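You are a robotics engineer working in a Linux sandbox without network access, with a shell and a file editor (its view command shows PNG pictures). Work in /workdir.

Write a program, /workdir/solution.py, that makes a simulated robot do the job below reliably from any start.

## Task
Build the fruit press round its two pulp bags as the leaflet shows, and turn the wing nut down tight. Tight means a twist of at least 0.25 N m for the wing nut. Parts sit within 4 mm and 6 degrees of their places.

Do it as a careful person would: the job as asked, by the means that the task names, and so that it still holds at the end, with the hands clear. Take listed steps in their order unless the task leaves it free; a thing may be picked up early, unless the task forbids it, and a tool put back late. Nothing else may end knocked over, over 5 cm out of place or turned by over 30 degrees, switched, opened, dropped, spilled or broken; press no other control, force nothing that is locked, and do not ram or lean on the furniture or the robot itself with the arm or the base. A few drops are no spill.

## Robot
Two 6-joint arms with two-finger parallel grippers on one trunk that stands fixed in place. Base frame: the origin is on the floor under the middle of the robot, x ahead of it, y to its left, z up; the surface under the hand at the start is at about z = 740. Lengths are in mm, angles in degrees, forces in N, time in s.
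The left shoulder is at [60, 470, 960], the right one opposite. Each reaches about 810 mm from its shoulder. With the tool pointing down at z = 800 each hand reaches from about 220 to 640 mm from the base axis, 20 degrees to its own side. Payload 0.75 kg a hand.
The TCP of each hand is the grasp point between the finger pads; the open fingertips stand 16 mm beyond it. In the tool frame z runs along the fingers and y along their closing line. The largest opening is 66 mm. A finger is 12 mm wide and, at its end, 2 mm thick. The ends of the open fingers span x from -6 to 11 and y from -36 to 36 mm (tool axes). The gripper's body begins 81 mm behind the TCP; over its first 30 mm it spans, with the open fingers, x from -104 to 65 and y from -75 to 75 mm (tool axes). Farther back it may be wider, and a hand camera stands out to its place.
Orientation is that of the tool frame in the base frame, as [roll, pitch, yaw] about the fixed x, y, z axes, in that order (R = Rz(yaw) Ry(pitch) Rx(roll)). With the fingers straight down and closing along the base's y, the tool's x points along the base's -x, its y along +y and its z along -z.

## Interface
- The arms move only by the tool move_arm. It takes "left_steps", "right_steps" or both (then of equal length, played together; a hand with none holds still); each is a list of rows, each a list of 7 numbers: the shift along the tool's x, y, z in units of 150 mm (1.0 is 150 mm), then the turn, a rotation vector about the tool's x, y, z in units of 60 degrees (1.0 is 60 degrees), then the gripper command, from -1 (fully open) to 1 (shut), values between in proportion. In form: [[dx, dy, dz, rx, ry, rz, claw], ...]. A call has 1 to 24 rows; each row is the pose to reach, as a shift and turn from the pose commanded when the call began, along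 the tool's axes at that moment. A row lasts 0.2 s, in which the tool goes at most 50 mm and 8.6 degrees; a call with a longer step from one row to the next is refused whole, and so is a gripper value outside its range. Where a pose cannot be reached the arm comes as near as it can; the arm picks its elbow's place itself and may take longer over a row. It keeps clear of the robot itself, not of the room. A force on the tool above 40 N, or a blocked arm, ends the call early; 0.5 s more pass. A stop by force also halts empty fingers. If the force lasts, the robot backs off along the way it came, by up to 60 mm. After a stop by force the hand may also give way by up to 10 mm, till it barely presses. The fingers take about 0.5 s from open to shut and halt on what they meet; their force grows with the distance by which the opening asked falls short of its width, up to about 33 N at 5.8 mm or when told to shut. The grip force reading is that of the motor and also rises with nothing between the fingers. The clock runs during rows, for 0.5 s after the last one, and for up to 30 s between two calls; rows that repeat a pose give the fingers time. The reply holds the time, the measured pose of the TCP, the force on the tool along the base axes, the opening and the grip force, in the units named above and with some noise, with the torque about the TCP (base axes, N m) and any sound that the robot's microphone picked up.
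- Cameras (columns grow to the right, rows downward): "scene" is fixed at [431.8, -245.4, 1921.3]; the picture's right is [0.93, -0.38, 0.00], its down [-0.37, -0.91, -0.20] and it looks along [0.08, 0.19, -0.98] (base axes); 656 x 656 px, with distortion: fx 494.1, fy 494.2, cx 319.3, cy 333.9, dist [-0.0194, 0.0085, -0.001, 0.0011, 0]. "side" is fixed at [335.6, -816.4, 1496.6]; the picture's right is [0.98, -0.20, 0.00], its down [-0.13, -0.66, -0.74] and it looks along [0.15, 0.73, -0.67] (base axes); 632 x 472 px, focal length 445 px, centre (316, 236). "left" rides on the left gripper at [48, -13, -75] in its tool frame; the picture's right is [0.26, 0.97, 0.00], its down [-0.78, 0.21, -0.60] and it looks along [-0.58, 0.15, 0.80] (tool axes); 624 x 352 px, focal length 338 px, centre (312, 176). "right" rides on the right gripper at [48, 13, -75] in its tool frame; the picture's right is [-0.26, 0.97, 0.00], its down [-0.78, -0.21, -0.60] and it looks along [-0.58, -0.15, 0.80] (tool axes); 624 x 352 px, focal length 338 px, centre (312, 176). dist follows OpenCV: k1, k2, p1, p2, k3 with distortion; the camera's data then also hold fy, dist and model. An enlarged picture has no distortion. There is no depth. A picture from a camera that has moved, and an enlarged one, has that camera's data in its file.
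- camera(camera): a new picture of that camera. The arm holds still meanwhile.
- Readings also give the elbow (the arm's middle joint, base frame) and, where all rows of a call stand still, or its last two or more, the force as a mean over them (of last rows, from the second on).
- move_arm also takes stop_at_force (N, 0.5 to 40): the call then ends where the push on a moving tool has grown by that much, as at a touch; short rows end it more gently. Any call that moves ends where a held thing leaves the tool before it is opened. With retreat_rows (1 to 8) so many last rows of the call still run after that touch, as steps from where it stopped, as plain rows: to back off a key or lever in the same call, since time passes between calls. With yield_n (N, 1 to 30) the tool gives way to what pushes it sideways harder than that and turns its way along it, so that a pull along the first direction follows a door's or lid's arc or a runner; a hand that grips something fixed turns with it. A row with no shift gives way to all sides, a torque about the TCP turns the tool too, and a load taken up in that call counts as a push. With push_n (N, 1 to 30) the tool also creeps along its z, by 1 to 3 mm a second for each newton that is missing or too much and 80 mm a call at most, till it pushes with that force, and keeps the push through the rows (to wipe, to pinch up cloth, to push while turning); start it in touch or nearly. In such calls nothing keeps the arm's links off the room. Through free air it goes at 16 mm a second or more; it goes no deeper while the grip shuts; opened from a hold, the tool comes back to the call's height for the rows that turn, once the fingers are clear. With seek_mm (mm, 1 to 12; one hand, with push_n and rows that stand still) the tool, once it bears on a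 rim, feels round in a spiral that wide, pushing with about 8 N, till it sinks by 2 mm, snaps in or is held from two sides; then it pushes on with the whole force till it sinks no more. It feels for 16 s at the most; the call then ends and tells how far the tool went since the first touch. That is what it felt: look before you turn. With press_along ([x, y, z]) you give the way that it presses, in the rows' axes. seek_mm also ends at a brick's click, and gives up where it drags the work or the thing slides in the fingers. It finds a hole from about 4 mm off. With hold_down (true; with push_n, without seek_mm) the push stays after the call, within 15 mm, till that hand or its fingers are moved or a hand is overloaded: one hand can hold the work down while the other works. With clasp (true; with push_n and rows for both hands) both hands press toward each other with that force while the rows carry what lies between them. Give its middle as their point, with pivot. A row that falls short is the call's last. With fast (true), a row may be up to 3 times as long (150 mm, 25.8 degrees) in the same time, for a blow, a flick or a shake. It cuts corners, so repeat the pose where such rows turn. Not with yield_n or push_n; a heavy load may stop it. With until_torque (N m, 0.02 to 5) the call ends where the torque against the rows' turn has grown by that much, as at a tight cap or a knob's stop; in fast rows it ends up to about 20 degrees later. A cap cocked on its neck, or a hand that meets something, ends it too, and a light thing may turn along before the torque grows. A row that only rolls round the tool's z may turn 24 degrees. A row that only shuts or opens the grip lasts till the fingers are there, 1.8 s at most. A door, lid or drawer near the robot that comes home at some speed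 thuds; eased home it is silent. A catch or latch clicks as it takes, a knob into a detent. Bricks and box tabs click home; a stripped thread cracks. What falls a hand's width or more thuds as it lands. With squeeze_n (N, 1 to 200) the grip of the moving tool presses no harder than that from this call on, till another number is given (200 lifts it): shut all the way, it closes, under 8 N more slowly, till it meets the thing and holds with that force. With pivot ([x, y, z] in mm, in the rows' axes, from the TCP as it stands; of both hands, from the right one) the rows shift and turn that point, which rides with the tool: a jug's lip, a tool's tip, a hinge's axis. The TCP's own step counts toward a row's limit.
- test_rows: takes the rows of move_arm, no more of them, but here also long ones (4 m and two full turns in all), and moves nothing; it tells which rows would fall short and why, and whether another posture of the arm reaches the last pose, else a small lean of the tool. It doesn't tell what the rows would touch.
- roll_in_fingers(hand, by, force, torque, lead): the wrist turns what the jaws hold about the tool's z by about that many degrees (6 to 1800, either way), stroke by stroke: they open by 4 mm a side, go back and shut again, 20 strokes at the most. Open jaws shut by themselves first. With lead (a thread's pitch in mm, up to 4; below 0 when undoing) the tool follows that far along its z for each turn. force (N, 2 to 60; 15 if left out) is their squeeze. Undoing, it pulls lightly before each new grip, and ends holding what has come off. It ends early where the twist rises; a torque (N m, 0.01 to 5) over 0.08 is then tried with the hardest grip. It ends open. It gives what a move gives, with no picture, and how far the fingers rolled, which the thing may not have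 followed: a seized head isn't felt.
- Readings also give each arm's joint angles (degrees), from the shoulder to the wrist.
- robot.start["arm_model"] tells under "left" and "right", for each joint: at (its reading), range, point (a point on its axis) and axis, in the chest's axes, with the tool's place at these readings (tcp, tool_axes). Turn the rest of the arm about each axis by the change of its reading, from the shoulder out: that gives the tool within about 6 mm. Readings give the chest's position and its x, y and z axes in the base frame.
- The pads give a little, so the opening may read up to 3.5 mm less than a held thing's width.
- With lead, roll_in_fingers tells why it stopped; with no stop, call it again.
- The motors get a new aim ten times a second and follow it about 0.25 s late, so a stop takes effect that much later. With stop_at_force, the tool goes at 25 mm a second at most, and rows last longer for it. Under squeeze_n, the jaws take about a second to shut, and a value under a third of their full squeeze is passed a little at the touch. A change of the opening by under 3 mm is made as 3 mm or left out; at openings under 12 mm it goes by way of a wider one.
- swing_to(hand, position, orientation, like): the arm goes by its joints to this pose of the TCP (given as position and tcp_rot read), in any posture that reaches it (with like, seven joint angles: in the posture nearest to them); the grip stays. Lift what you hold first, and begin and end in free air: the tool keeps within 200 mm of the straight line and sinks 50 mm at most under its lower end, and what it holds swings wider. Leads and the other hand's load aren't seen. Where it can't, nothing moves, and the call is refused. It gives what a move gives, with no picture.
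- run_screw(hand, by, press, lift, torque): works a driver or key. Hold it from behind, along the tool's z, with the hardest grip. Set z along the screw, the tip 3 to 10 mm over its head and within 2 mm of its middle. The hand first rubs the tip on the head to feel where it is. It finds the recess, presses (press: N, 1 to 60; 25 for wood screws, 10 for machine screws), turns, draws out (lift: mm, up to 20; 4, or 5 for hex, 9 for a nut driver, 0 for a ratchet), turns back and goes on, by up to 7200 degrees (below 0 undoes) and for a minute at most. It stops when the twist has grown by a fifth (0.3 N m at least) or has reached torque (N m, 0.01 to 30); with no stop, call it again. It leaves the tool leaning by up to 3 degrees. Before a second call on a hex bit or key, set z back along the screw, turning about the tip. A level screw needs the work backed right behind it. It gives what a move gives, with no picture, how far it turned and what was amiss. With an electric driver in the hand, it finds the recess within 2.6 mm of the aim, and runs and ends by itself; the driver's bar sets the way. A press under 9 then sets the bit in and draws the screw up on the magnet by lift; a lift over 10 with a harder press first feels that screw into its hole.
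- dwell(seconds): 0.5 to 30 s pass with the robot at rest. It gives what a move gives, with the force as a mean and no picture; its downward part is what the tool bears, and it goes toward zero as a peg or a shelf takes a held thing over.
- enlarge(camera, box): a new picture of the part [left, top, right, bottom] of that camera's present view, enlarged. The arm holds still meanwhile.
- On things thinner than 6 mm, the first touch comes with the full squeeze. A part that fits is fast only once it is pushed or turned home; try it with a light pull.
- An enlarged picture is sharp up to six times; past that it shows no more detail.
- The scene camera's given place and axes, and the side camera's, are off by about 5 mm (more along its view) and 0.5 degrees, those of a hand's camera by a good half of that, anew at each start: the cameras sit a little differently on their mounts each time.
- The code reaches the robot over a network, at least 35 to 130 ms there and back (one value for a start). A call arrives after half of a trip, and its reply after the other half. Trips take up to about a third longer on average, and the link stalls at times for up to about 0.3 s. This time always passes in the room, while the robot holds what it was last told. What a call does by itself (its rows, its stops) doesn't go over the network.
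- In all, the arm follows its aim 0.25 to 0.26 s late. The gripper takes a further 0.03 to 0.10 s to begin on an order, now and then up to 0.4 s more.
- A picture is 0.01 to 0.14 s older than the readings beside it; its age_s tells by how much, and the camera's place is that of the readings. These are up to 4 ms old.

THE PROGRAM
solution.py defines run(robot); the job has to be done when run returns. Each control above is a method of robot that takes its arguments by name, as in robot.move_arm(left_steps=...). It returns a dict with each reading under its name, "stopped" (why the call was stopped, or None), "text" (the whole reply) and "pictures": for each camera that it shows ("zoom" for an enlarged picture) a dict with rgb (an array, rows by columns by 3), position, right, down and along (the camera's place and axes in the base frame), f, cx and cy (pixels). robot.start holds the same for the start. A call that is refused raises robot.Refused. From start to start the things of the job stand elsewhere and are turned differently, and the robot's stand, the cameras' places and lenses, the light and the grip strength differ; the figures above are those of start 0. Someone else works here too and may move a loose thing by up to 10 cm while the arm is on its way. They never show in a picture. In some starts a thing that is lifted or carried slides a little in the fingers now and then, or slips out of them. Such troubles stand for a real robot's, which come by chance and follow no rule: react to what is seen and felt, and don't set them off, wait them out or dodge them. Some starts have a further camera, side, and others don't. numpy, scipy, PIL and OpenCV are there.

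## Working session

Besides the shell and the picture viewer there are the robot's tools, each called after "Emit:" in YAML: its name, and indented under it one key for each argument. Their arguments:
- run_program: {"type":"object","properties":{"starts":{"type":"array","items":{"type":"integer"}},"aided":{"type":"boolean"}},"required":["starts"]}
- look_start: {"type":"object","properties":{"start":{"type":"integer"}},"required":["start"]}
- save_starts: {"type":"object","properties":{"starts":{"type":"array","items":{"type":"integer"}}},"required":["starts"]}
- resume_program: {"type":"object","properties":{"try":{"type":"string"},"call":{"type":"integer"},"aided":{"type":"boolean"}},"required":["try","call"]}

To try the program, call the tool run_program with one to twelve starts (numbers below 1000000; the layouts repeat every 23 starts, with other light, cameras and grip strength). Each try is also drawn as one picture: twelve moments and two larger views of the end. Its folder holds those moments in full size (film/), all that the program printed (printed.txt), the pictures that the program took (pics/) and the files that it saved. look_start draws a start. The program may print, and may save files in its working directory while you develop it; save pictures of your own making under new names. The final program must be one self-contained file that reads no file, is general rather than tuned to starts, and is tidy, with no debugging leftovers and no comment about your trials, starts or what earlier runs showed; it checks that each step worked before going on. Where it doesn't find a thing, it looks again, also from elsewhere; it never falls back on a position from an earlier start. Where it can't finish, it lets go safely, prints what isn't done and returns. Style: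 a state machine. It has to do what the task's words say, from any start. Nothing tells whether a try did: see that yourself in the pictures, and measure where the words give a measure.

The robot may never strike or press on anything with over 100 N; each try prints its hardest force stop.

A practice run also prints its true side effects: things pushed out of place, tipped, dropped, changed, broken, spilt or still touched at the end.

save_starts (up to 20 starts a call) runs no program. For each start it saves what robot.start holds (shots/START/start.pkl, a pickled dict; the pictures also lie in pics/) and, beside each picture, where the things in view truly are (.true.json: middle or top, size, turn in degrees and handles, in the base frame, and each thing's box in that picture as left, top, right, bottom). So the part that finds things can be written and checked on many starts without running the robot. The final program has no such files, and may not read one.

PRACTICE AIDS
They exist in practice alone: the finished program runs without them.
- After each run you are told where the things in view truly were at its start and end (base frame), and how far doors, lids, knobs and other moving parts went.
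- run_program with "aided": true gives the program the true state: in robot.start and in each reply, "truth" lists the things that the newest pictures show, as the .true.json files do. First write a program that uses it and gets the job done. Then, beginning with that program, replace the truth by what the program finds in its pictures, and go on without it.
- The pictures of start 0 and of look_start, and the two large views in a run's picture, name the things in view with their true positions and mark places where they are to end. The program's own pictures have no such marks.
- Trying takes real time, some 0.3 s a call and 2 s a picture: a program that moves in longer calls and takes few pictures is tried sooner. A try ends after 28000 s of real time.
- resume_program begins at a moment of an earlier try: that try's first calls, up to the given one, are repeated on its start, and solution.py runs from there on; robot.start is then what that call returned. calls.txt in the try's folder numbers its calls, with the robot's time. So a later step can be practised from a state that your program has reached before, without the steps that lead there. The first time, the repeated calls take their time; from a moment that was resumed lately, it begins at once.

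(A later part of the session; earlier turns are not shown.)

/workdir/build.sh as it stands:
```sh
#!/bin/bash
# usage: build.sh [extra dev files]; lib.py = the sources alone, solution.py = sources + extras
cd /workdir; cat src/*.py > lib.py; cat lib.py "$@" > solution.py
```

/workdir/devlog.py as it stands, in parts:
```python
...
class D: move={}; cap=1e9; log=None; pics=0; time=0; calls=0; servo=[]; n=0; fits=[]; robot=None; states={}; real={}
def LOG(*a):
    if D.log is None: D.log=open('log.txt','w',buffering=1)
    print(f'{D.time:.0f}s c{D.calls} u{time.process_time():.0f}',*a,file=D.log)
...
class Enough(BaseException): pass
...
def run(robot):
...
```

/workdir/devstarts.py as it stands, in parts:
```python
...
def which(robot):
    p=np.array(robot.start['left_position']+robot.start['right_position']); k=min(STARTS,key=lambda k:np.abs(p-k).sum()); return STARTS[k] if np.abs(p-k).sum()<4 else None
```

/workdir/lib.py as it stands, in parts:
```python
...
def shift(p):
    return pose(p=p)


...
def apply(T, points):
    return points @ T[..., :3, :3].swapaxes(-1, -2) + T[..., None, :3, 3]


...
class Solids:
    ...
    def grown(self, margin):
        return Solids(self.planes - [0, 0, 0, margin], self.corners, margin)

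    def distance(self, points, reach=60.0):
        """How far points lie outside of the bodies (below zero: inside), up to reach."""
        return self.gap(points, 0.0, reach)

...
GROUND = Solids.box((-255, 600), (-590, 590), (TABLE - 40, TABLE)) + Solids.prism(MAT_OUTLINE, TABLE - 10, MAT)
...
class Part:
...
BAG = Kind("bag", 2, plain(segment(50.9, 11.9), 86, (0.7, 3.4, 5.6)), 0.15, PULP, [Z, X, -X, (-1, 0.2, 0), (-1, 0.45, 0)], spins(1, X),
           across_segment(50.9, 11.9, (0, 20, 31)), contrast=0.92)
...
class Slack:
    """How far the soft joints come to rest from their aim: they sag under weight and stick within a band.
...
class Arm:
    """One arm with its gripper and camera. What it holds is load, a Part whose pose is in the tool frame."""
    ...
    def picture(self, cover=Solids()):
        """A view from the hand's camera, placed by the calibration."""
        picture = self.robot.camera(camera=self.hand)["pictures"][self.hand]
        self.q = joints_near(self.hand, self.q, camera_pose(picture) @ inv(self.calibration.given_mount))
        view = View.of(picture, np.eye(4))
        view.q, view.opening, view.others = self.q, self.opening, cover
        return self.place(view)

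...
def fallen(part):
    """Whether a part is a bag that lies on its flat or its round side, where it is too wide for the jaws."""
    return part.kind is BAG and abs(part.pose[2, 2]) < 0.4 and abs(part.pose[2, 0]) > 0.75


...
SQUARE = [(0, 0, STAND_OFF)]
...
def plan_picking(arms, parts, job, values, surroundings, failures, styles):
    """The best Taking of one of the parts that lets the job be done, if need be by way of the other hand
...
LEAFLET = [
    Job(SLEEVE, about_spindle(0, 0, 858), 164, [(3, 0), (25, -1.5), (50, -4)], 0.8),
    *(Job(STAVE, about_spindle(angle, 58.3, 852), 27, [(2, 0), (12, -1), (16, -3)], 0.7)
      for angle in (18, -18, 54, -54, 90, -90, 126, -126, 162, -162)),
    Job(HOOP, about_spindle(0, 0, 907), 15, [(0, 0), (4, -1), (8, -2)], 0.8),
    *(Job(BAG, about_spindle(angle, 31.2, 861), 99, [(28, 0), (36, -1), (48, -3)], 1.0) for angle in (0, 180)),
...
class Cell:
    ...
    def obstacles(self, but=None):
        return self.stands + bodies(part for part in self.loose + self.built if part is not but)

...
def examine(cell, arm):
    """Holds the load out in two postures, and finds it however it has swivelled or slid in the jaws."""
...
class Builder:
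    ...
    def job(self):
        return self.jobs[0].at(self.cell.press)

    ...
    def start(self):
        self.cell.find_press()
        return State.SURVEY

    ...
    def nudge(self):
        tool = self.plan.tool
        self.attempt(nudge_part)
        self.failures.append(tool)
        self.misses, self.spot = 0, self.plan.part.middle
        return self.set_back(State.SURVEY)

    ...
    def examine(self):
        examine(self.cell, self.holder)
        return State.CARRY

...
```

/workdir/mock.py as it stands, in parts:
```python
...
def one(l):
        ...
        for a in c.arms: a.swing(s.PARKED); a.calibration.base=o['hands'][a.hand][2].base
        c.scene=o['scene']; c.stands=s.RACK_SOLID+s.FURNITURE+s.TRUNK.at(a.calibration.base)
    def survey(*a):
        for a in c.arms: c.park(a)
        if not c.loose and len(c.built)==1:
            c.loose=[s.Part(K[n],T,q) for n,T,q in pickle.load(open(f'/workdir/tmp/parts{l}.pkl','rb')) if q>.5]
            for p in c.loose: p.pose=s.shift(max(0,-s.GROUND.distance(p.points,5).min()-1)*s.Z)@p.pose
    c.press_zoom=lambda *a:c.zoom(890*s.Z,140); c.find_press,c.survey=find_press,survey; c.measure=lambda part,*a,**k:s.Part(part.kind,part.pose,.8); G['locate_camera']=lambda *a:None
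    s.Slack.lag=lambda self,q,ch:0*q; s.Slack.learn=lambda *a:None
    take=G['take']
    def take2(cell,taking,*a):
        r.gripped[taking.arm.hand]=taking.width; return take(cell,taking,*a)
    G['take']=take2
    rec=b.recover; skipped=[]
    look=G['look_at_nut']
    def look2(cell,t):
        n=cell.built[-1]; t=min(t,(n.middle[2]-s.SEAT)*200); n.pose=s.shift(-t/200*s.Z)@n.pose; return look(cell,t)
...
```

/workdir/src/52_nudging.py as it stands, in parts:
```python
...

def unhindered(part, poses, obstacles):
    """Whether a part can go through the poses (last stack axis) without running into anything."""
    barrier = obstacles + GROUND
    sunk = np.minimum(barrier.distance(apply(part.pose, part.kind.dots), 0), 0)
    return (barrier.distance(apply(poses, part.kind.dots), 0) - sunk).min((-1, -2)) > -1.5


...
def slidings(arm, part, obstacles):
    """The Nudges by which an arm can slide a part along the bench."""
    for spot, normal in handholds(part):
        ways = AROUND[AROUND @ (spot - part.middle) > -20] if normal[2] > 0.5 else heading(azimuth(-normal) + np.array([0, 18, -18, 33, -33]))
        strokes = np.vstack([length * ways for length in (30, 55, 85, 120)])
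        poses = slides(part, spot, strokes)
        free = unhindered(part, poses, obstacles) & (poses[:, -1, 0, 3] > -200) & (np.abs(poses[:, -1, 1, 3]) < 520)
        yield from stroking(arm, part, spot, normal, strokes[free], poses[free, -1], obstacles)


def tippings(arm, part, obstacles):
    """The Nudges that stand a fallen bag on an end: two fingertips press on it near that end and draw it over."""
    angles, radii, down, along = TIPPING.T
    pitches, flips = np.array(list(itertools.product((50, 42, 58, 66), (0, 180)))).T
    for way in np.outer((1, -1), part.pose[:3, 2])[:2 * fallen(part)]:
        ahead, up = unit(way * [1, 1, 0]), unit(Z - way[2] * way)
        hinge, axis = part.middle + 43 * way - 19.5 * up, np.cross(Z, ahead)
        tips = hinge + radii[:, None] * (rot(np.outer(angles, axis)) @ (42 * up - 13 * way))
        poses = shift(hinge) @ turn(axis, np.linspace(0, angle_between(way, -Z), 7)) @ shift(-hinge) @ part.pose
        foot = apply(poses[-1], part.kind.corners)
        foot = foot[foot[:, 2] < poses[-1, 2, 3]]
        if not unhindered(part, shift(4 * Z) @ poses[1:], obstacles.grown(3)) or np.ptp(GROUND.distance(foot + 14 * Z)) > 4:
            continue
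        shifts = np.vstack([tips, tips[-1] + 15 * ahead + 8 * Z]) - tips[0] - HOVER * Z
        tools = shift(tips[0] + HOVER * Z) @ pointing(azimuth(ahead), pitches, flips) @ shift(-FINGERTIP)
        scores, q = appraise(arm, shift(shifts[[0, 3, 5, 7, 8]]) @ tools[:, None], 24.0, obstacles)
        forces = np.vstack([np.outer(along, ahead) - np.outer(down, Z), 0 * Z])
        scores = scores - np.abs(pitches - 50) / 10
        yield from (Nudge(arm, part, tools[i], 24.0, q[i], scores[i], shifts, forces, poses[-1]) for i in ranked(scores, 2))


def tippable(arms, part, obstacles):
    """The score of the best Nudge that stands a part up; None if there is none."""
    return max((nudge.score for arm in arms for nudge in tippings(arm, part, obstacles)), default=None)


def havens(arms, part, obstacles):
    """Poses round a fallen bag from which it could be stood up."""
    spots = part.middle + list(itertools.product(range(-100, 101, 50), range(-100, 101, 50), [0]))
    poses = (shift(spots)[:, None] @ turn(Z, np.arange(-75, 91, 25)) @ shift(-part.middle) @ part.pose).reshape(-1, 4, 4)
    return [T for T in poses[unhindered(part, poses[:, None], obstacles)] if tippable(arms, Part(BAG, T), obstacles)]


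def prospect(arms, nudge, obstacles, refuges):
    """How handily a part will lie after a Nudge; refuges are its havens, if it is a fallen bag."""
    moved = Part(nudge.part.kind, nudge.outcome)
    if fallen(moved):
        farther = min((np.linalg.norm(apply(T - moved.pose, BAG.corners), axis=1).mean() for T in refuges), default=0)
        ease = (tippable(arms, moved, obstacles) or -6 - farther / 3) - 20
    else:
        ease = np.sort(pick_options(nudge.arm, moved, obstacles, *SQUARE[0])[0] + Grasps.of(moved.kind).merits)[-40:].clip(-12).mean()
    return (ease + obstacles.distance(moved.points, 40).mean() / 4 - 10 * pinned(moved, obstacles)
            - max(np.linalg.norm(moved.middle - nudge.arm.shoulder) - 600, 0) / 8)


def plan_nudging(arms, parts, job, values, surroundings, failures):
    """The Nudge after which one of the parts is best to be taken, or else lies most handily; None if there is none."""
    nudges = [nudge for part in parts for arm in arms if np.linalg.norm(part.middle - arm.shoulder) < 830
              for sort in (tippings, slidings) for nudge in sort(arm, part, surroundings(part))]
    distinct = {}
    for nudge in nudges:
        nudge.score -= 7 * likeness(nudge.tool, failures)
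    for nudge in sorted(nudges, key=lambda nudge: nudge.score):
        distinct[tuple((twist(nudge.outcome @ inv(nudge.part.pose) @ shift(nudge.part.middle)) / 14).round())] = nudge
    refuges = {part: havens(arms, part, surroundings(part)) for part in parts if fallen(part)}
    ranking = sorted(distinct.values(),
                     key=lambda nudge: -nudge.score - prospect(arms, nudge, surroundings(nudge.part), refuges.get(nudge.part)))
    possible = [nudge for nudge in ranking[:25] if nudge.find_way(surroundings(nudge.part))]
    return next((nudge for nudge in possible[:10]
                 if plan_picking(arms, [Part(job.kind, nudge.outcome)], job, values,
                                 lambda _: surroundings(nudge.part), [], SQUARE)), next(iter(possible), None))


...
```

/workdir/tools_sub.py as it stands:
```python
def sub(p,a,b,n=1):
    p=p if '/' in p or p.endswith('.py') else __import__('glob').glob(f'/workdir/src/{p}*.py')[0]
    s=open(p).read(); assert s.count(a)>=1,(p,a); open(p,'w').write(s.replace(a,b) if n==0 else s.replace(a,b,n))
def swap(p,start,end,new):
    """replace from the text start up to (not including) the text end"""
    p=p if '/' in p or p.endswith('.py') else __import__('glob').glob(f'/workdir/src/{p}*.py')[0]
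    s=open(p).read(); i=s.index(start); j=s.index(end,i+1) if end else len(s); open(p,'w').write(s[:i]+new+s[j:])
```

View /workdir/shots/9/pics/000_scene.png

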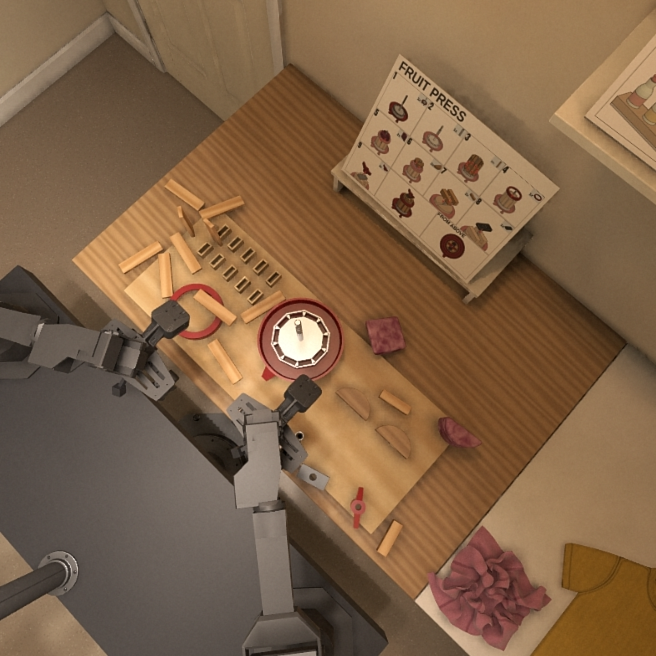

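```bash
cd /workdir && PYTHONPATH=. python - <<'E'
from tools_sub import *
f='src/52_nudging.py'
sub(f,'''def unhindered(part, poses, obstacles):
    """Whether a part can go through the poses (last stack axis) without running into anything."""
    barrier = obstacles + GROUND
    sunk = np.minimum(barrier.distance(apply(part.pose, part.kind.dots), 0), 0)
    return (barrier.distance(apply(poses, part.kind.dots), 0) - sunk).min((-1, -2)) > -1.5
''','''def unhindered(part, poses, obstacles):
    """Whether a part can go through the poses (last stack axis) without running into the obstacles."""
    sunk = np.minimum(obstacles.distance(apply(part.pose, part.kind.dots), 0), 0)
    return (obstacles.distance(apply(poses, part.kind.dots), 0) - sunk).min((-1, -2)) > -1.5
''')
sub(f,'free = unhindered(part, poses, obstacles) &','free = unhindered(part, poses, obstacles + GROUND) &')
sub(f,'poses[unhindered(part, poses[:, None], obstacles)] if tippable(arms, Part(BAG, T), obstacles)]','poses[unhindered(part, poses[:, None], obstacles + GROUND)] if tippable(arms, Part(BAG, T), obstacles) > -5]')
sub(f,'''    """The score of the best Nudge that stands a part up; None if there is none."""
    return max((nudge.score for arm in arms for nudge in tippings(arm, part, obstacles)), default=None)''','''    """The score of the best Nudge that stands a part up."""
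    return max((nudge.score for arm in arms for nudge in tippings(arm, part, obstacles)), default=-np.inf)''')
sub(f,'ease = (tippable(arms, moved, obstacles) or -6 - farther / 3) - 20','ease = max(tippable(arms, moved, obstacles), -6 - farther / 3) - 15')
sub(f,'''        foot = apply(poses[-1], part.kind.corners)
        foot = foot[foot[:, 2] < poses[-1, 2, 3]]
        if not unhindered(part, shift(4 * Z) @ poses[1:], obstacles.grown(3)) or np.ptp(GROUND.distance(foot + 14 * Z)) > 4:
            continue
''','''        if not unhindered(part, shift(4 * Z) @ poses[1:], obstacles.grown(3)):
            continue
        foot = apply(poses[-1], part.kind.corners)
        on_step = np.ptp(GROUND.distance(foot[foot[:, 2] < poses[-1, 2, 3]] + 14 * Z)) > 4
        tips += np.outer(np.maximum(11 - GROUND.distance(tips), 0), Z)
''')
sub(f,'scores = scores - np.abs(pitches - 50) / 10','scores = scores - np.abs(pitches - 50) / 10 - 22 * on_step')
sub(f,'''    return next((nudge for nudge in possible[:10]
                 if plan_picking(arms, [Part(job.kind, nudge.outcome)], job, values,
                                 lambda _: surroundings(nudge.part), [], SQUARE)), next(iter(possible), None))''','''    return next((nudge for nudge in possible[:10] if fallen(nudge.part)
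                 or plan_picking(arms, [Part(job.kind, nudge.outcome)], job, values,
                                 lambda _: surroundings(nudge.part), [], SQUARE)), next(iter(possible), None))''')
E
./build.sh && time ./py tmp/t1.py 9 10 1 4 7 16 19
```

```text
9 bag[ 152 -135 762] ax[ 0.5 0.8 -0 ] up-0.9
  TIP r tip[ 136 -160 792] dir[ 0.3 0.5 -0.8] x-0.6 q[ 20 56 59 36 39 -63] stroke[-35 -55 -21] to [ 118 -188 786] ax[0 0 1] sc -17.4 -> take 8 2s
10 bag[ 31 -494 761] ax[ 0.1 1 -0.1] up-1.0
  slide r tip[ 47 -446 752] dir[ 0.1 -0.6 -0.8] x-0.0 q[ 14  49  78 -40  65 -151] stroke[ 7 -29 -0] to [ 32 -520 761] ax[ 0.2 1 -0.1] sc 3.9
  slide r tip[ -20 -531 765] dir[ 0.8 -0.4 -0.5] x-0.9 q[ 1 34 134 34 -49 -9] stroke[ 84 -16 -0] to [ 106 -518 761] ax[-0.2 1 -0.1] sc 2.6
  TIP r tip[ 100 -487 788] dir[ 0.1 -0.4 -0.9] x-0.4 q[ 5 51 63 -26 66 93] stroke[-12 61 -29] to [ 94 -458 781] ax[-0 0 -1] sc 2.9 -> take 13 4s
1 bag[ -30 -477 762] ax[ 0.7 -0.7 0.1] up-1.0
  slide r tip[ -68 -447 750] dir[ 0.1 -0.6 -0.8] x-0.0 q[ 23  42  95 -44  60 -142] stroke[ 13 -54 -0] to [ -11 -518 762] ax[ 0.9 -0.4 0.1] sc 3.3
  TIP r tip[ -40 -505 789] dir[ 0.6 -0.3 -0.8] x-0.6 q[ 9 27 119 -95 21 121] stroke[-56 25 -30] to [ -66 -493 782] ax[ 0 -0 1] sc 3.0 -> take 5 3s
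4 bag[ 174 -315 763] ax[-1 -0.2 -0.1] up1.0
  TIP r tip[ 144 -320 791] dir[ 0.4 0.1 -0.9] x-0.4 q[11 46 71 6 36 8] stroke[-62 -10 -20] to [ 114 -325 784] ax[-0 -0 -1] sc -20.1 -> take 7 2s
7 bag[ 174 -351 762] ax[-1 -0.3 -0.1] up1.0
  TIP r tip[ 143 -359 790] dir[ 0.4 0.1 -0.9] x-0.4 q[ 6 49 68 10 41 -10] stroke[-60 -17 -19] to [ 115 -368 783] ax[-0 -0 -1] sc -18.9 -> take 7 2s
16 bag[ 165 -271 761] ax[0.7 0.7 0.1] up-1.0
  TIP r tip[ 143 -294 788] dir[ 0.5 0.5 -0.8] x0.6 q[ 4 49 75 54 35 102] stroke[-43 -44 -17] to [ 123 -314 781] ax[0 0 1] sc -17.2 -> take 8 2s
19 bag[ 168 -341 769] ax[-0.8 -0.6 0.1] up1.0
  TIP r tip[ 145 -358 801] dir[ 0.5 0.4 -0.8] x-0.6 q[ -1 44 81 56 31 -73] stroke[-54 -39 -25] to [ 117 -379 796] ax[-0 -0 -1] sc -17.6 -> take 13 3s
real	0m14.214s
user	0m24.975s
sys	0m0.231s
```

```bash
cd /workdir && PYTHONPATH=. python - <<'E'
from tools_sub import *
sub('mock.py',"s.Slack.lag=lambda self,q,ch:0*q;","s.Slack.strain=lambda self,q,f:0*q; s.Slack.lag=lambda self,q,ch:0*q;")
E
./build.sh && time ./py mock.py 9 10 0 14
```

```text
9: sim 1189s pics 421 calls 1043 cpu 49 | The press is built and the wing nut is tight.
10: sim 1185s pics 431 calls 1066 cpu 51 | EXAMINE: the board does not show clearly in the hand | The press is built and the wing nut is tight.
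0: sim 1131s pics 409 calls 1000 cpu 53 | EXAMINE: the stave does not show clearly in the hand | The press is built and the wing nut is tight.
14: sim 1292s pics 437 calls 1108 cpu 63 | The press is built and the wing nut is tight.
real	1m55.404s
user	3m36.977s
sys	0m1.086s
```

```bash
cd /workdir && cat > tmp/m_exp.py <<'E'
def main(b):
    try: s=which(b.cell.robot)
    except Exception: s=None
    LOG('start',s); L=LEAFLET; D.cap=330; b.jobs=L[12:13]; G=globals(); others=[]
    def only(f):
        def g(arms,parts,*a):
            if not others: others.append([p.middle for p in parts if not fallen(p)])
            return f(arms,[p for p in parts if all(np.linalg.norm(p.middle-m)>25 for m in others[0])],*a)
        return g
    G['plan_taking'],G['plan_nudging']=only(plan_taking),only(plan_nudging)
    if s is not None and s>22:
        tp=tippings
        G['tippings']=lambda *a:[n for n in tp(*a) if n.score>-10]
    glide=Arm.glide
    def g(arm,*tools,**k):
        if len(tools)<8 or k.get('forces') is None: return glide(arm,*tools,**k)
        for T,f in zip(tools,k['forces']):
            glide(arm,T,pace=6,forces=f); arm.picture()
            if 'side' in b.cell.robot.start['pictures'] and len(tools)>7 and T is not None: pass
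    if s in (1,4,9,30,33,39): Arm.glide=g
    pick_=b.pick
    def p():
        pick_(); b.examine(); raise Enough()
    b.pick=p
    b.run()
E
./build.sh devlog.py devstarts.py tmp/m_exp.py
```

```text
(no output)
```

Emit:
run_program:
  starts: [1,4,7,9,10,16,19,27,30,32,33,39]

```text
start 1: the program ran to its end; ended at 330 s after 250 calls; force stops 0; side effects: none; picture: runs/020_start1/film.png
truly, at the start (base frame, mm): spindle sleeve middle [405.0, -125.0, 792.0], turned -90.0 degrees; stave middle [633.0, 531.0, 745.0], turned -12.0 degrees; stave middle [419.0, 357.0, 812.0], turned -45.0 degrees; stave middle [637.0, 383.0, 802.0], turned 0.0 degrees; stave middle [381.0, 76.0, 757.0], turned 46.0 degrees; stave middle [490.0, 400.0, 767.0], turned -177.0 degrees; stave middle [681.0, 326.0, 757.0], turned 178.0 degrees; stave middle [679.0, 174.0, 757.0], turned -166.0 degrees; stave middle [379.0, 348.0, 757.0], turned -21.0 degrees; stave middle [585.0, 431.0, 757.0], turned 174.0 degrees; stave middle [496.0, 429.0, 757.0], turned 2.0 degrees; top hoop middle [444.0, 234.0, 761.0], turned -179.0 degrees; pulp bag middle [677.0, -175.0, 795.0], turned 139.0 degrees; half-round board middle [560.0, -165.0, 763.0], turned -90.0 degrees; press block middle [694.0, -264.0, 762.0], turned -159.0 degrees; pulp bag middle [540.0, -446.0, 760.0], turned -134.0 degrees
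truly, at the end (base frame, mm): spindle sleeve middle [405.0, -125.0, 792.0], turned -90.0 degrees; stave middle [633.0, 531.0, 745.0], turned -12.0 degrees; stave middle [419.0, 357.0, 812.0], turned -45.0 degrees; stave middle [637.0, 383.0, 802.0], turned 0.0 degrees; stave middle [381.0, 76.0, 757.0], turned 46.0 degrees; stave middle [490.0, 400.0, 767.0], turned -177.0 degrees; stave middle [681.0, 326.0, 757.0], turned 178.0 degrees; stave middle [679.0, 174.0, 757.0], turned -166.0 degrees; stave middle [379.0, 348.0, 757.0], turned -21.0 degrees; stave middle [585.0, 431.0, 757.0], turned 174.0 degrees; stave middle [496.0, 429.0, 757.0], turned 2.0 degrees; top hoop middle [444.0, 234.0, 761.0], turned -179.0 degrees; pulp bag middle [677.0, -175.0, 795.0], turned 139.0 degrees; half-round board middle [560.0, -165.0, 763.0], turned -90.0 degrees; press block middle [694.0, -264.0, 762.0], turned -159.0 degrees; pulp bag middle [595.0, -491.0, 760.0], turned -103.0 degrees
NUDGE: the bag is not where it was
PICK: the bag is not where it was
cut off
time 330 calls 250 pics 110 cpu 45

start 4: the program ran to its end; ended at 331 s after 241 calls; force stops 0; side effects: none; picture: runs/020_start4/film.png
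truly, at the start (base frame, mm): spindle sleeve middle [355.0, -175.0, 792.0], turned -90.0 degrees; stave middle [601.0, 107.0, 757.0], turned -175.0 degrees; stave middle [296.0, 111.0, 752.0], turned 0.0 degrees; stave middle [525.0, 217.0, 812.0], turned -111.0 degrees; stave middle [432.0, 168.0, 757.0], turned 174.0 degrees; stave middle [340.0, 135.0, 757.0], turned 174.0 degrees; stave middle [697.0, 421.0, 745.0], turned -63.0 degrees; stave middle [644.0, 86.0, 800.0], turned 174.0 degrees; stave middle [584.0, 422.0, 755.0], turned 90.0 degrees; stave middle [561.0, 150.0, 812.0], turned -22.0 degrees; stave middle [708.0, 298.0, 745.0], turned 161.0 degrees; top hoop middle [388.0, 308.0, 761.0], turned -124.0 degrees; pulp bag middle [624.0, -213.0, 795.0], turned 114.0 degrees; half-round board middle [325.0, -51.0, 763.0], turned -165.0 degrees; press block middle [322.0, -119.0, 764.0], turned -173.0 degrees; pulp bag middle [696.0, -335.0, 760.0], turned 99.0 degrees
truly, at the end (base frame, mm): spindle sleeve middle [355.0, -175.0, 792.0], turned -90.0 degrees; stave middle [601.0, 107.0, 757.0], turned -175.0 degrees; stave middle [296.0, 111.0, 752.0], turned 0.0 degrees; stave middle [525.0, 217.0, 812.0], turned -111.0 degrees; stave middle [432.0, 168.0, 757.0], turned 174.0 degrees; stave middle [340.0, 135.0, 757.0], turned 174.0 degrees; stave middle [697.0, 421.0, 745.0], turned -63.0 degrees; stave middle [644.0, 86.0, 800.0], turned 174.0 degrees; stave middle [584.0, 422.0, 755.0], turned 90.0 degrees; stave middle [561.0, 150.0, 812.0], turned -22.0 degrees; stave middle [708.0, 298.0, 745.0], turned 161.0 degrees; top hoop middle [388.0, 308.0, 761.0], turned -124.0 degrees; pulp bag middle [624.0, -213.0, 795.0], turned 114.0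 degrees; half-round board middle [325.0, -51.0, 763.0], turned -165.0 degrees; press block middle [322.0, -119.0, 764.0], turned -173.0 degrees; pulp bag middle [726.0, -319.0, 760.0], turned 111.0 degrees
cut off
time 331 calls 241 pics 102 cpu 54

start 7: the program ran to its end; ended at 332 s after 225 calls; force stops 0; side effects: none; picture: runs/020_start7/film.png
truly, at the start (base frame, mm): spindle sleeve middle [355.0, -175.0, 792.0], turned -90.0 degrees; stave middle [619.0, 362.0, 764.0], turned 87.0 degrees; stave middle [525.0, 284.0, 812.0], turned -90.0 degrees; stave middle [489.0, 110.0, 757.0], turned 173.0 degrees; stave middle [459.0, 398.0, 757.0], turned -103.0 degrees; stave middle [356.0, 64.0, 757.0], turned 173.0 degrees; stave middle [598.0, 118.0, 757.0], turned 179.0 degrees; stave middle [389.0, 113.0, 757.0], turned 173.0 degrees; stave middle [700.0, 326.0, 745.0], turned -37.0 degrees; stave middle [654.0, 421.0, 754.0], turned 0.0 degrees; stave middle [639.0, 259.0, 756.0], turned 0.0 degrees; top hoop middle [393.0, 258.0, 761.0], turned 72.0 degrees; pulp bag middle [619.0, -228.0, 795.0], turned -160.0 degrees; half-round board middle [497.0, -230.0, 763.0], turned -119.0 degrees; press block middle [430.0, -215.0, 764.0], turned -90.0 degrees; pulp bag middle [695.0, -369.0, 760.0], turned 105.0 degrees
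truly, at the end (base frame, mm): spindle sleeve middle [355.0, -175.0, 792.0], turned -90.0 degrees; stave middle [619.0, 362.0, 764.0], turned 87.0 degrees; stave middle [525.0, 284.0, 812.0], turned -90.0 degrees; stave middle [489.0, 110.0, 757.0], turned 173.0 degrees; stave middle [459.0, 398.0, 757.0], turned -103.0 degrees; stave middle [356.0, 64.0, 757.0], turned 173.0 degrees; stave middle [598.0, 118.0, 757.0], turned 179.0 degrees; stave middle [389.0, 113.0, 757.0], turned 173.0 degrees; stave middle [700.0, 326.0, 745.0], turned -37.0 degrees; stave middle [654.0, 421.0, 754.0], turned 0.0 degrees; stave middle [639.0, 259.0, 756.0], turned 0.0 degrees; top hoop middle [393.0, 258.0, 761.0], turned 72.0 degrees; pulp bag middle [619.0, -228.0, 795.0], turned -160.0 degrees; half-round board middle [497.0, -230.0, 763.0], turned -119.0 degrees; press block middle [430.0, -215.0, 764.0], turned -90.0 degrees; pulp bag middle [727.0, -363.0, 760.0], turned 127.0 degrees
PICK: the bag is not where it was
PICK: the bag is not where it was
cut off
time 332 calls 225 pics 99 cpu 57

start 9: the program ran to its end; ended at 331 s after 258 calls; force stops 0; side effects: none; picture: runs/020_start9/film.png
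truly, at the start (base frame, mm): spindle sleeve middle [355.0, -175.0, 792.0], turned -90.0 degrees; stave middle [598.0, 493.0, 745.0], turned -173.0 degrees; stave middle [398.0, 447.0, 745.0], turned 78.0 degrees; stave middle [435.0, 197.0, 776.0], turned 141.0 degrees; stave middle [538.0, 396.0, 812.0], turned 147.0 degrees; stave middle [357.0, 86.0, 757.0], turned 171.0 degrees; stave middle [638.0, 386.0, 756.0], turned -180.0 degrees; stave middle [485.0, 364.0, 757.0], turned -144.0 degrees; stave middle [521.0, 116.0, 757.0], turned 171.0 degrees; stave middle [565.0, 326.0, 812.0], turned 0.0 degrees; stave middle [408.0, 357.0, 757.0], turned 175.0 degrees; top hoop middle [395.0, 230.0, 761.0], turned -90.0 degrees; pulp bag middle [672.0, -156.0, 763.0], turned -32.0 degrees; half-round board middle [510.0, -215.0, 763.0], turned -90.0 degrees; press block middle [570.0, -286.0, 764.0], turned 100.0 degrees; pulp bag middle [604.0, -439.0, 795.0], turned 96.0 degrees
truly, at the end (base frame, mm): spindle sleeve middle [355.0, -175.0, 792.0], turned -90.0 degrees; stave middle [598.0, 493.0, 745.0], turned -173.0 degrees; stave middle [398.0, 447.0, 745.0], turned 78.0 degrees; stave middle [435.0, 197.0, 776.0], turned 141.0 degrees; stave middle [538.0, 396.0, 812.0], turned 147.0 degrees; stave middle [357.0, 86.0, 757.0], turned 171.0 degrees; stave middle [639.0, 386.0, 756.0], turned -180.0 degrees; stave middle [485.0, 364.0, 757.0], turned -141.0 degrees; stave middle [521.0, 116.0, 757.0], turned 171.0 degrees; stave middle [565.0, 326.0, 812.0], turned 0.0 degrees; stave middle [408.0, 357.0, 757.0], turned 176.0 degrees; top hoop middle [395.0, 230.0, 761.0], turned -90.0 degrees; pulp bag middle [709.0, -146.0, 760.0], turned -70.0 degrees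; half-round board middle [510.0, -215.0, 763.0], turned -90.0 degrees; press block middle [570.0, -286.0, 764.0], turned 100.0 degrees; pulp bag middle [604.0, -439.0, 795.0], turned 96.0 degrees
PICK: the bag is not where it was
cut off
time 331 calls 258 pics 110 cpu 39

start 10: the program ran to its end; ended at 332 s after 235 calls; force stops 0; side effects: none; picture: runs/020_start10/film.png
truly, at the start (base frame, mm): spindle sleeve middle [355.0, -175.0, 792.0], turned -90.0 degrees; stave middle [410.0, 370.0, 757.0], turned -150.0 degrees; stave middle [378.0, 114.0, 757.0], turned 174.0 degrees; stave middle [332.0, 9.0, 757.0], turned -10.0 degrees; stave middle [480.0, 233.0, 812.0], turned -29.0 degrees; stave middle [487.0, 122.0, 757.0], turned 174.0 degrees; stave middle [528.0, 471.0, 745.0], turned 4.0 degrees; stave middle [683.0, 153.0, 752.0], turned 180.0 degrees; stave middle [709.0, 341.0, 745.0], turned -61.0 degrees; stave middle [643.0, 418.0, 752.0], turned -108.0 degrees; stave middle [483.0, 332.0, 757.0], turned 174.0 degrees; top hoop middle [350.0, 227.0, 761.0], turned 13.0 degrees; pulp bag middle [583.0, -280.0, 795.0], turned 82.0 degrees; half-round board middle [510.0, -215.0, 763.0], turned -90.0 degrees; press block middle [438.0, -232.0, 764.0], turned 104.0 degrees; pulp bag middle [553.0, -513.0, 760.0], turned 176.0 degrees
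truly, at the end (base frame, mm): spindle sleeve middle [355.0, -175.0, 792.0], turned -90.0 degrees; stave middle [410.0, 370.0, 757.0], turned -150.0 degrees; stave middle [378.0, 114.0, 757.0], turned 174.0 degrees; stave middle [332.0, 9.0, 757.0], turned -10.0 degrees; stave middle [480.0, 233.0, 812.0], turned -29.0 degrees; stave middle [487.0, 122.0, 757.0], turned 174.0 degrees; stave middle [528.0, 471.0, 745.0], turned 4.0 degrees; stave middle [683.0, 153.0, 752.0], turned 180.0 degrees; stave middle [709.0, 341.0, 745.0], turned -61.0 degrees; stave middle [643.0, 418.0, 752.0], turned -108.0 degrees; stave middle [483.0, 332.0, 757.0], turned 174.0 degrees; top hoop middle [350.0, 227.0, 761.0], turned 13.0 degrees; pulp bag middle [583.0, -280.0, 795.0], turned 82.0 degrees; half-round board middle [510.0, -215.0, 763.0], turned -90.0 degrees; press block middle [438.0, -232.0, 764.0], turned 104.0 degrees; pulp bag middle [632.0, -515.0, 760.0], turned -139.0 degrees
NUDGE: the bag lies otherwise than it seemed
NUDGE: the bag is not where it was
cut off
time 332 calls 235 pics 99 cpu 48

start 16: the program ran to its end; ended at 331 s after 235 calls; force stops 0; side effects: press bag1 is still touched; picture: runs/020_start16/film.png
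truly, at the start (base frame, mm): spindle sleeve middle [355.0, -175.0, 792.0], turned -90.0 degrees; stave middle [433.0, 329.0, 757.0], turned 170.0 degrees; stave middle [704.0, 229.0, 745.0], turned -167.0 degrees; stave middle [362.0, -12.0, 757.0], turned 169.0 degrees; stave middle [728.0, 350.0, 745.0], turned 23.0 degrees; stave middle [371.0, 71.0, 757.0], turned 170.0 degrees; stave middle [704.0, 180.0, 745.0], turned -175.0 degrees; stave middle [477.0, 125.0, 757.0], turned 170.0 degrees; stave middle [472.0, 389.0, 757.0], turned -140.0 degrees; stave middle [584.0, 363.0, 757.0], turned 174.0 degrees; stave middle [330.0, 24.0, 757.0], turned 7.0 degrees; top hoop middle [356.0, 209.0, 761.0], turned 102.0 degrees; pulp bag middle [606.0, -232.0, 795.0], turned -167.0 degrees; half-round board middle [510.0, -215.0, 763.0], turned -90.0 degrees; press block middle [545.0, -380.0, 764.0], turned -47.0 degrees; pulp bag middle [686.0, -291.0, 760.0], turned -45.0 degrees
truly, at the end (base frame, mm): spindle sleeve middle [355.0, -175.0, 792.0], turned -90.0 degrees; stave middle [433.0, 329.0, 757.0], turned 170.0 degrees; stave middle [704.0, 229.0, 745.0], turned -167.0 degrees; stave middle [362.0, -12.0, 757.0], turned 169.0 degrees; stave middle [728.0, 350.0, 745.0], turned 23.0 degrees; stave middle [371.0, 71.0, 757.0], turned 170.0 degrees; stave middle [704.0, 180.0, 745.0], turned -175.0 degrees; stave middle [477.0, 125.0, 757.0], turned 170.0 degrees; stave middle [472.0, 389.0, 757.0], turned -140.0 degrees; stave middle [584.0, 363.0, 757.0], turned 174.0 degrees; stave middle [330.0, 24.0, 757.0], turned 7.0 degrees; top hoop middle [356.0, 209.0, 761.0], turned 102.0 degrees; pulp bag middle [606.0, -232.0, 795.0], turned -167.0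 degrees; half-round board middle [510.0, -215.0, 763.0], turned -90.0 degrees; press block middle [545.0, -380.0, 764.0], turned -47.0 degrees; pulp bag middle [553.0, -16.0, 886.0], turned 90.0 degrees
PICK: the bag does not show clearly in the hand
cut off
time 331 calls 235 pics 96 cpu 42

start 19: the program ran to its end; ended at 332 s after 244 calls; force stops 0; side effects: none; picture: runs/020_start19/film.png
truly, at the start (base frame, mm): spindle sleeve middle [355.0, -175.0, 792.0], turned -90.0 degrees; stave middle [521.0, 419.0, 800.0], turned 95.0 degrees; stave middle [494.0, 390.0, 757.0], turned -115.0 degrees; stave middle [456.0, 113.0, 757.0], turned 170.0 degrees; stave middle [575.0, 258.0, 812.0], turned -64.0 degrees; stave middle [377.0, 349.0, 757.0], turned 170.0 degrees; stave middle [476.0, 344.0, 812.0], turned 154.0 degrees; stave middle [619.0, 385.0, 757.0], turned -171.0 degrees; stave middle [313.0, 112.0, 757.0], turned 6.0 degrees; stave middle [520.0, 169.0, 813.0], turned 0.0 degrees; stave middle [484.0, 192.0, 812.0], turned -71.0 degrees; top hoop middle [365.0, 234.0, 761.0], turned -104.0 degrees; pulp bag middle [624.0, -233.0, 795.0], turned -42.0 degrees; half-round board middle [495.0, -282.0, 763.0], turned 101.0 degrees; press block middle [315.0, 18.0, 764.0], turned 97.0 degrees; pulp bag middle [689.0, -359.0, 766.0], turned 125.0 degrees
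truly, at the end (base frame, mm): spindle sleeve middle [355.0, -175.0, 792.0], turned -90.0 degrees; stave middle [521.0, 419.0, 800.0], turned 95.0 degrees; stave middle [494.0, 390.0, 757.0], turned -115.0 degrees; stave middle [456.0, 113.0, 757.0], turned 171.0 degrees; stave middle [575.0, 258.0, 812.0], turned -64.0 degrees; stave middle [377.0, 349.0, 757.0], turned 171.0 degrees; stave middle [476.0, 344.0, 812.0], turned 154.0 degrees; stave middle [619.0, 385.0, 757.0], turned -171.0 degrees; stave middle [313.0, 112.0, 757.0], turned 6.0 degrees; stave middle [520.0, 169.0, 813.0], turned 0.0 degrees; stave middle [484.0, 192.0, 812.0], turned -71.0 degrees; top hoop middle [365.0, 234.0, 761.0], turned -104.0 degrees; pulp bag middle [624.0, -233.0, 795.0], turned -42.0 degrees; half-round board middle [495.0, -282.0, 763.0], turned 101.0 degrees; press block middle [315.0, 18.0, 764.0], turned 97.0 degrees; pulp bag middle [682.0, -341.0, 766.0], turned 116.0 degrees
PICK: the bag is not where it was
PICK: the bag is not where it was
cut off
time 332 calls 244 pics 111 cpu 49

start 27: the program ran to its end; ended at 339 s after 237 calls; force stops 0; side effects: none; picture: runs/020_start27/film.png
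truly, at the start (base frame, mm): spindle sleeve middle [355.0, -175.0, 792.0], turned -90.0 degrees; stave middle [601.0, 107.0, 757.0], turned -175.0 degrees; stave middle [296.0, 111.0, 752.0], turned 0.0 degrees; stave middle [525.0, 217.0, 812.0], turned -111.0 degrees; stave middle [432.0, 168.0, 757.0], turned 174.0 degrees; stave middle [340.0, 135.0, 757.0], turned 174.0 degrees; stave middle [696.0, 422.0, 745.0], turned -63.0 degrees; stave middle [644.0, 86.0, 800.0], turned 174.0 degrees; stave middle [584.0, 422.0, 755.0], turned 90.0 degrees; stave middle [561.0, 150.0, 812.0], turned -22.0 degrees; stave middle [708.0, 298.0, 745.0], turned 161.0 degrees; top hoop middle [388.0, 308.0, 761.0], turned -124.0 degrees; pulp bag middle [624.0, -213.0, 795.0], turned 114.0 degrees; half-round board middle [325.0, -51.0, 763.0], turned -165.0 degrees; press block middle [322.0, -119.0, 764.0], turned -173.0 degrees; pulp bag middle [696.0, -335.0, 760.0], turned 99.0 degrees
truly, at the end (base frame, mm): spindle sleeve middle [355.0, -175.0, 792.0], turned -90.0 degrees; stave middle [601.0, 107.0, 757.0], turned -175.0 degrees; stave middle [296.0, 111.0, 752.0], turned 0.0 degrees; stave middle [525.0, 217.0, 812.0], turned -111.0 degrees; stave middle [432.0, 168.0, 757.0], turned 174.0 degrees; stave middle [340.0, 135.0, 757.0], turned 174.0 degrees; stave middle [696.0, 422.0, 745.0], turned -63.0 degrees; stave middle [644.0, 86.0, 800.0], turned 174.0 degrees; stave middle [584.0, 422.0, 755.0], turned 90.0 degrees; stave middle [561.0, 150.0, 812.0], turned -22.0 degrees; stave middle [708.0, 298.0, 745.0], turned 161.0 degrees; top hoop middle [388.0, 308.0, 761.0], turned -124.0 degrees; pulp bag middle [624.0, -213.0, 795.0], turned 114.0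 degrees; half-round board middle [325.0, -51.0, 763.0], turned -165.0 degrees; press block middle [322.0, -119.0, 764.0], turned -173.0 degrees; pulp bag middle [737.0, -332.0, 760.0], turned 119.0 degrees
PICK: the bag is not where it was
cut off
time 339 calls 237 pics 99 cpu 48

start 30: the program ran to its end; ended at 331 s after 259 calls; force stops 0; side effects: none; picture: runs/020_start30/film.png
truly, at the start (base frame, mm): spindle sleeve middle [355.0, -175.0, 792.0], turned -90.0 degrees; stave middle [619.0, 362.0, 764.0], turned 87.0 degrees; stave middle [525.0, 284.0, 812.0], turned -90.0 degrees; stave middle [489.0, 110.0, 757.0], turned 173.0 degrees; stave middle [459.0, 398.0, 757.0], turned -103.0 degrees; stave middle [356.0, 64.0, 757.0], turned 173.0 degrees; stave middle [598.0, 118.0, 757.0], turned 179.0 degrees; stave middle [389.0, 113.0, 757.0], turned 173.0 degrees; stave middle [700.0, 326.0, 745.0], turned -37.0 degrees; stave middle [654.0, 421.0, 754.0], turned 0.0 degrees; stave middle [639.0, 259.0, 756.0], turned 0.0 degrees; top hoop middle [393.0, 258.0, 761.0], turned 72.0 degrees; pulp bag middle [619.0, -228.0, 795.0], turned -160.0 degrees; half-round board middle [497.0, -230.0, 763.0], turned -119.0 degrees; press block middle [430.0, -215.0, 764.0], turned -90.0 degrees; pulp bag middle [695.0, -369.0, 760.0], turned 105.0 degrees
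truly, at the end (base frame, mm): spindle sleeve middle [355.0, -175.0, 792.0], turned -90.0 degrees; stave middle [619.0, 362.0, 764.0], turned 87.0 degrees; stave middle [525.0, 284.0, 812.0], turned -90.0 degrees; stave middle [489.0, 110.0, 757.0], turned 173.0 degrees; stave middle [459.0, 398.0, 757.0], turned -103.0 degrees; stave middle [356.0, 64.0, 757.0], turned 173.0 degrees; stave middle [598.0, 118.0, 757.0], turned 179.0 degrees; stave middle [389.0, 113.0, 757.0], turned 173.0 degrees; stave middle [700.0, 326.0, 745.0], turned -30.0 degrees; stave middle [654.0, 421.0, 754.0], turned 0.0 degrees; stave middle [639.0, 259.0, 756.0], turned 0.0 degrees; top hoop middle [393.0, 258.0, 761.0], turned 72.0 degrees; pulp bag middle [619.0, -228.0, 795.0], turned -160.0 degrees; half-round board middle [497.0, -230.0, 763.0], turned -119.0 degrees; press block middle [430.0, -215.0, 764.0], turned -90.0 degrees; pulp bag middle [730.0, -363.0, 760.0], turned 125.0 degrees
PICK: the right hand did not get hold of the bag
cut off
time 331 calls 259 pics 110 cpu 46

start 32: the program ran to its end; ended at 335 s after 219 calls; force stops 0; side effects: none; picture: runs/020_start32/film.png
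truly, at the start (base frame, mm): spindle sleeve middle [355.0, -175.0, 792.0], turned -90.0 degrees; stave middle [598.0, 493.0, 745.0], turned -173.0 degrees; stave middle [398.0, 447.0, 745.0], turned 78.0 degrees; stave middle [435.0, 197.0, 776.0], turned 141.0 degrees; stave middle [538.0, 396.0, 812.0], turned 147.0 degrees; stave middle [357.0, 86.0, 757.0], turned 171.0 degrees; stave middle [639.0, 386.0, 756.0], turned 180.0 degrees; stave middle [485.0, 364.0, 757.0], turned -144.0 degrees; stave middle [521.0, 116.0, 757.0], turned 171.0 degrees; stave middle [565.0, 326.0, 812.0], turned 0.0 degrees; stave middle [409.0, 357.0, 757.0], turned 175.0 degrees; top hoop middle [395.0, 230.0, 761.0], turned -90.0 degrees; pulp bag middle [672.0, -156.0, 763.0], turned -32.0 degrees; half-round board middle [510.0, -215.0, 763.0], turned -90.0 degrees; press block middle [570.0, -286.0, 764.0], turned 100.0 degrees; pulp bag middle [604.0, -439.0, 795.0], turned 96.0 degrees
truly, at the end (base frame, mm): spindle sleeve middle [355.0, -175.0, 792.0], turned -90.0 degrees; stave middle [598.0, 493.0, 745.0], turned -173.0 degrees; stave middle [398.0, 447.0, 745.0], turned 78.0 degrees; stave middle [435.0, 197.0, 776.0], turned 141.0 degrees; stave middle [538.0, 396.0, 812.0], turned 147.0 degrees; stave middle [357.0, 86.0, 757.0], turned 171.0 degrees; stave middle [639.0, 386.0, 756.0], turned 180.0 degrees; stave middle [485.0, 364.0, 757.0], turned -142.0 degrees; stave middle [521.0, 116.0, 757.0], turned 171.0 degrees; stave middle [565.0, 326.0, 812.0], turned 0.0 degrees; stave middle [409.0, 357.0, 757.0], turned 176.0 degrees; top hoop middle [395.0, 230.0, 761.0], turned -90.0 degrees; pulp bag middle [714.0, -111.0, 760.0], turned -36.0 degrees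; half-round board middle [510.0, -215.0, 763.0], turned -90.0 degrees; press block middle [570.0, -286.0, 764.0], turned 100.0 degrees; pulp bag middle [604.0, -439.0, 795.0], turned 96.0 degrees
CHOOSE: no bag can be taken
CHOOSE: no bag can be taken
cut off
time 335 calls 219 pics 92 cpu 65

start 33: the program ran to its end; ended at 331 s after 238 calls; force stops 0; side effects: none; picture: runs/020_start33/film.png
truly, at the start (base frame, mm): spindle sleeve middle [355.0, -175.0, 792.0], turned -90.0 degrees; stave middle [410.0, 370.0, 757.0], turned -150.0 degrees; stave middle [378.0, 114.0, 757.0], turned 174.0 degrees; stave middle [332.0, 9.0, 757.0], turned -10.0 degrees; stave middle [480.0, 233.0, 812.0], turned -29.0 degrees; stave middle [487.0, 122.0, 757.0], turned 174.0 degrees; stave middle [528.0, 471.0, 745.0], turned 4.0 degrees; stave middle [683.0, 153.0, 752.0], turned 180.0 degrees; stave middle [709.0, 341.0, 745.0], turned -61.0 degrees; stave middle [643.0, 418.0, 752.0], turned -108.0 degrees; stave middle [483.0, 332.0, 757.0], turned 174.0 degrees; top hoop middle [350.0, 227.0, 761.0], turned 13.0 degrees; pulp bag middle [583.0, -280.0, 795.0], turned 82.0 degrees; half-round board middle [510.0, -215.0, 763.0], turned -90.0 degrees; press block middle [438.0, -232.0, 764.0], turned 104.0 degrees; pulp bag middle [553.0, -513.0, 760.0], turned 176.0 degrees
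truly, at the end (base frame, mm): spindle sleeve middle [355.0, -175.0, 792.0], turned -90.0 degrees; stave middle [410.0, 370.0, 757.0], turned -150.0 degrees; stave middle [378.0, 114.0, 757.0], turned 174.0 degrees; stave middle [332.0, 9.0, 757.0], turned -10.0 degrees; stave middle [480.0, 233.0, 812.0], turned -29.0 degrees; stave middle [487.0, 122.0, 757.0], turned 174.0 degrees; stave middle [528.0, 471.0, 745.0], turned 4.0 degrees; stave middle [683.0, 153.0, 752.0], turned 180.0 degrees; stave middle [709.0, 341.0, 745.0], turned -61.0 degrees; stave middle [643.0, 418.0, 752.0], turned -108.0 degrees; stave middle [483.0, 332.0, 757.0], turned 174.0 degrees; top hoop middle [350.0, 227.0, 761.0], turned 13.0 degrees; pulp bag middle [583.0, -280.0, 795.0], turned 82.0 degrees; half-round board middle [510.0, -215.0, 763.0], turned -90.0 degrees; press block middle [438.0, -232.0, 764.0], turned 104.0 degrees; pulp bag middle [639.0, -537.0, 760.0], turned -165.0 degrees
NUDGE: the bag is not where it was
cut off
time 331 calls 238 pics 95 cpu 45

start 39: the program ran to its end; ended at 331 s after 256 calls; force stops 0; side effects: none; picture: runs/020_start39/film.png
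truly, at the start (base frame, mm): spindle sleeve middle [355.0, -175.0, 792.0], turned -90.0 degrees; stave middle [433.0, 329.0, 757.0], turned 170.0 degrees; stave middle [704.0, 229.0, 745.0], turned -167.0 degrees; stave middle [362.0, -12.0, 757.0], turned 169.0 degrees; stave middle [728.0, 350.0, 745.0], turned 23.0 degrees; stave middle [371.0, 71.0, 757.0], turned 170.0 degrees; stave middle [704.0, 180.0, 745.0], turned -175.0 degrees; stave middle [477.0, 125.0, 757.0], turned 170.0 degrees; stave middle [472.0, 389.0, 757.0], turned -140.0 degrees; stave middle [584.0, 363.0, 757.0], turned 174.0 degrees; stave middle [330.0, 24.0, 757.0], turned 7.0 degrees; top hoop middle [356.0, 209.0, 761.0], turned 102.0 degrees; pulp bag middle [606.0, -232.0, 795.0], turned -167.0 degrees; half-round board middle [510.0, -215.0, 763.0], turned -90.0 degrees; press block middle [545.0, -380.0, 764.0], turned -47.0 degrees; pulp bag middle [686.0, -291.0, 760.0], turned -45.0 degrees
truly, at the end (base frame, mm): spindle sleeve middle [355.0, -175.0, 792.0], turned -90.0 degrees; stave middle [433.0, 329.0, 757.0], turned 170.0 degrees; stave middle [704.0, 229.0, 745.0], turned -167.0 degrees; stave middle [362.0, -12.0, 757.0], turned 169.0 degrees; stave middle [728.0, 350.0, 745.0], turned 23.0 degrees; stave middle [371.0, 71.0, 757.0], turned 170.0 degrees; stave middle [704.0, 180.0, 745.0], turned -175.0 degrees; stave middle [477.0, 125.0, 757.0], turned 170.0 degrees; stave middle [472.0, 389.0, 757.0], turned -140.0 degrees; stave middle [584.0, 363.0, 757.0], turned 174.0 degrees; stave middle [330.0, 24.0, 757.0], turned 7.0 degrees; top hoop middle [356.0, 209.0, 761.0], turned 102.0 degrees; pulp bag middle [606.0, -232.0, 795.0], turned -167.0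 degrees; half-round board middle [510.0, -215.0, 763.0], turned -90.0 degrees; press block middle [545.0, -380.0, 764.0], turned -47.0 degrees; pulp bag middle [748.0, -245.0, 760.0], turned -48.0 degrees
PICK: the bag is not where it was
cut off
time 331 calls 256 pics 114 cpu 40
```

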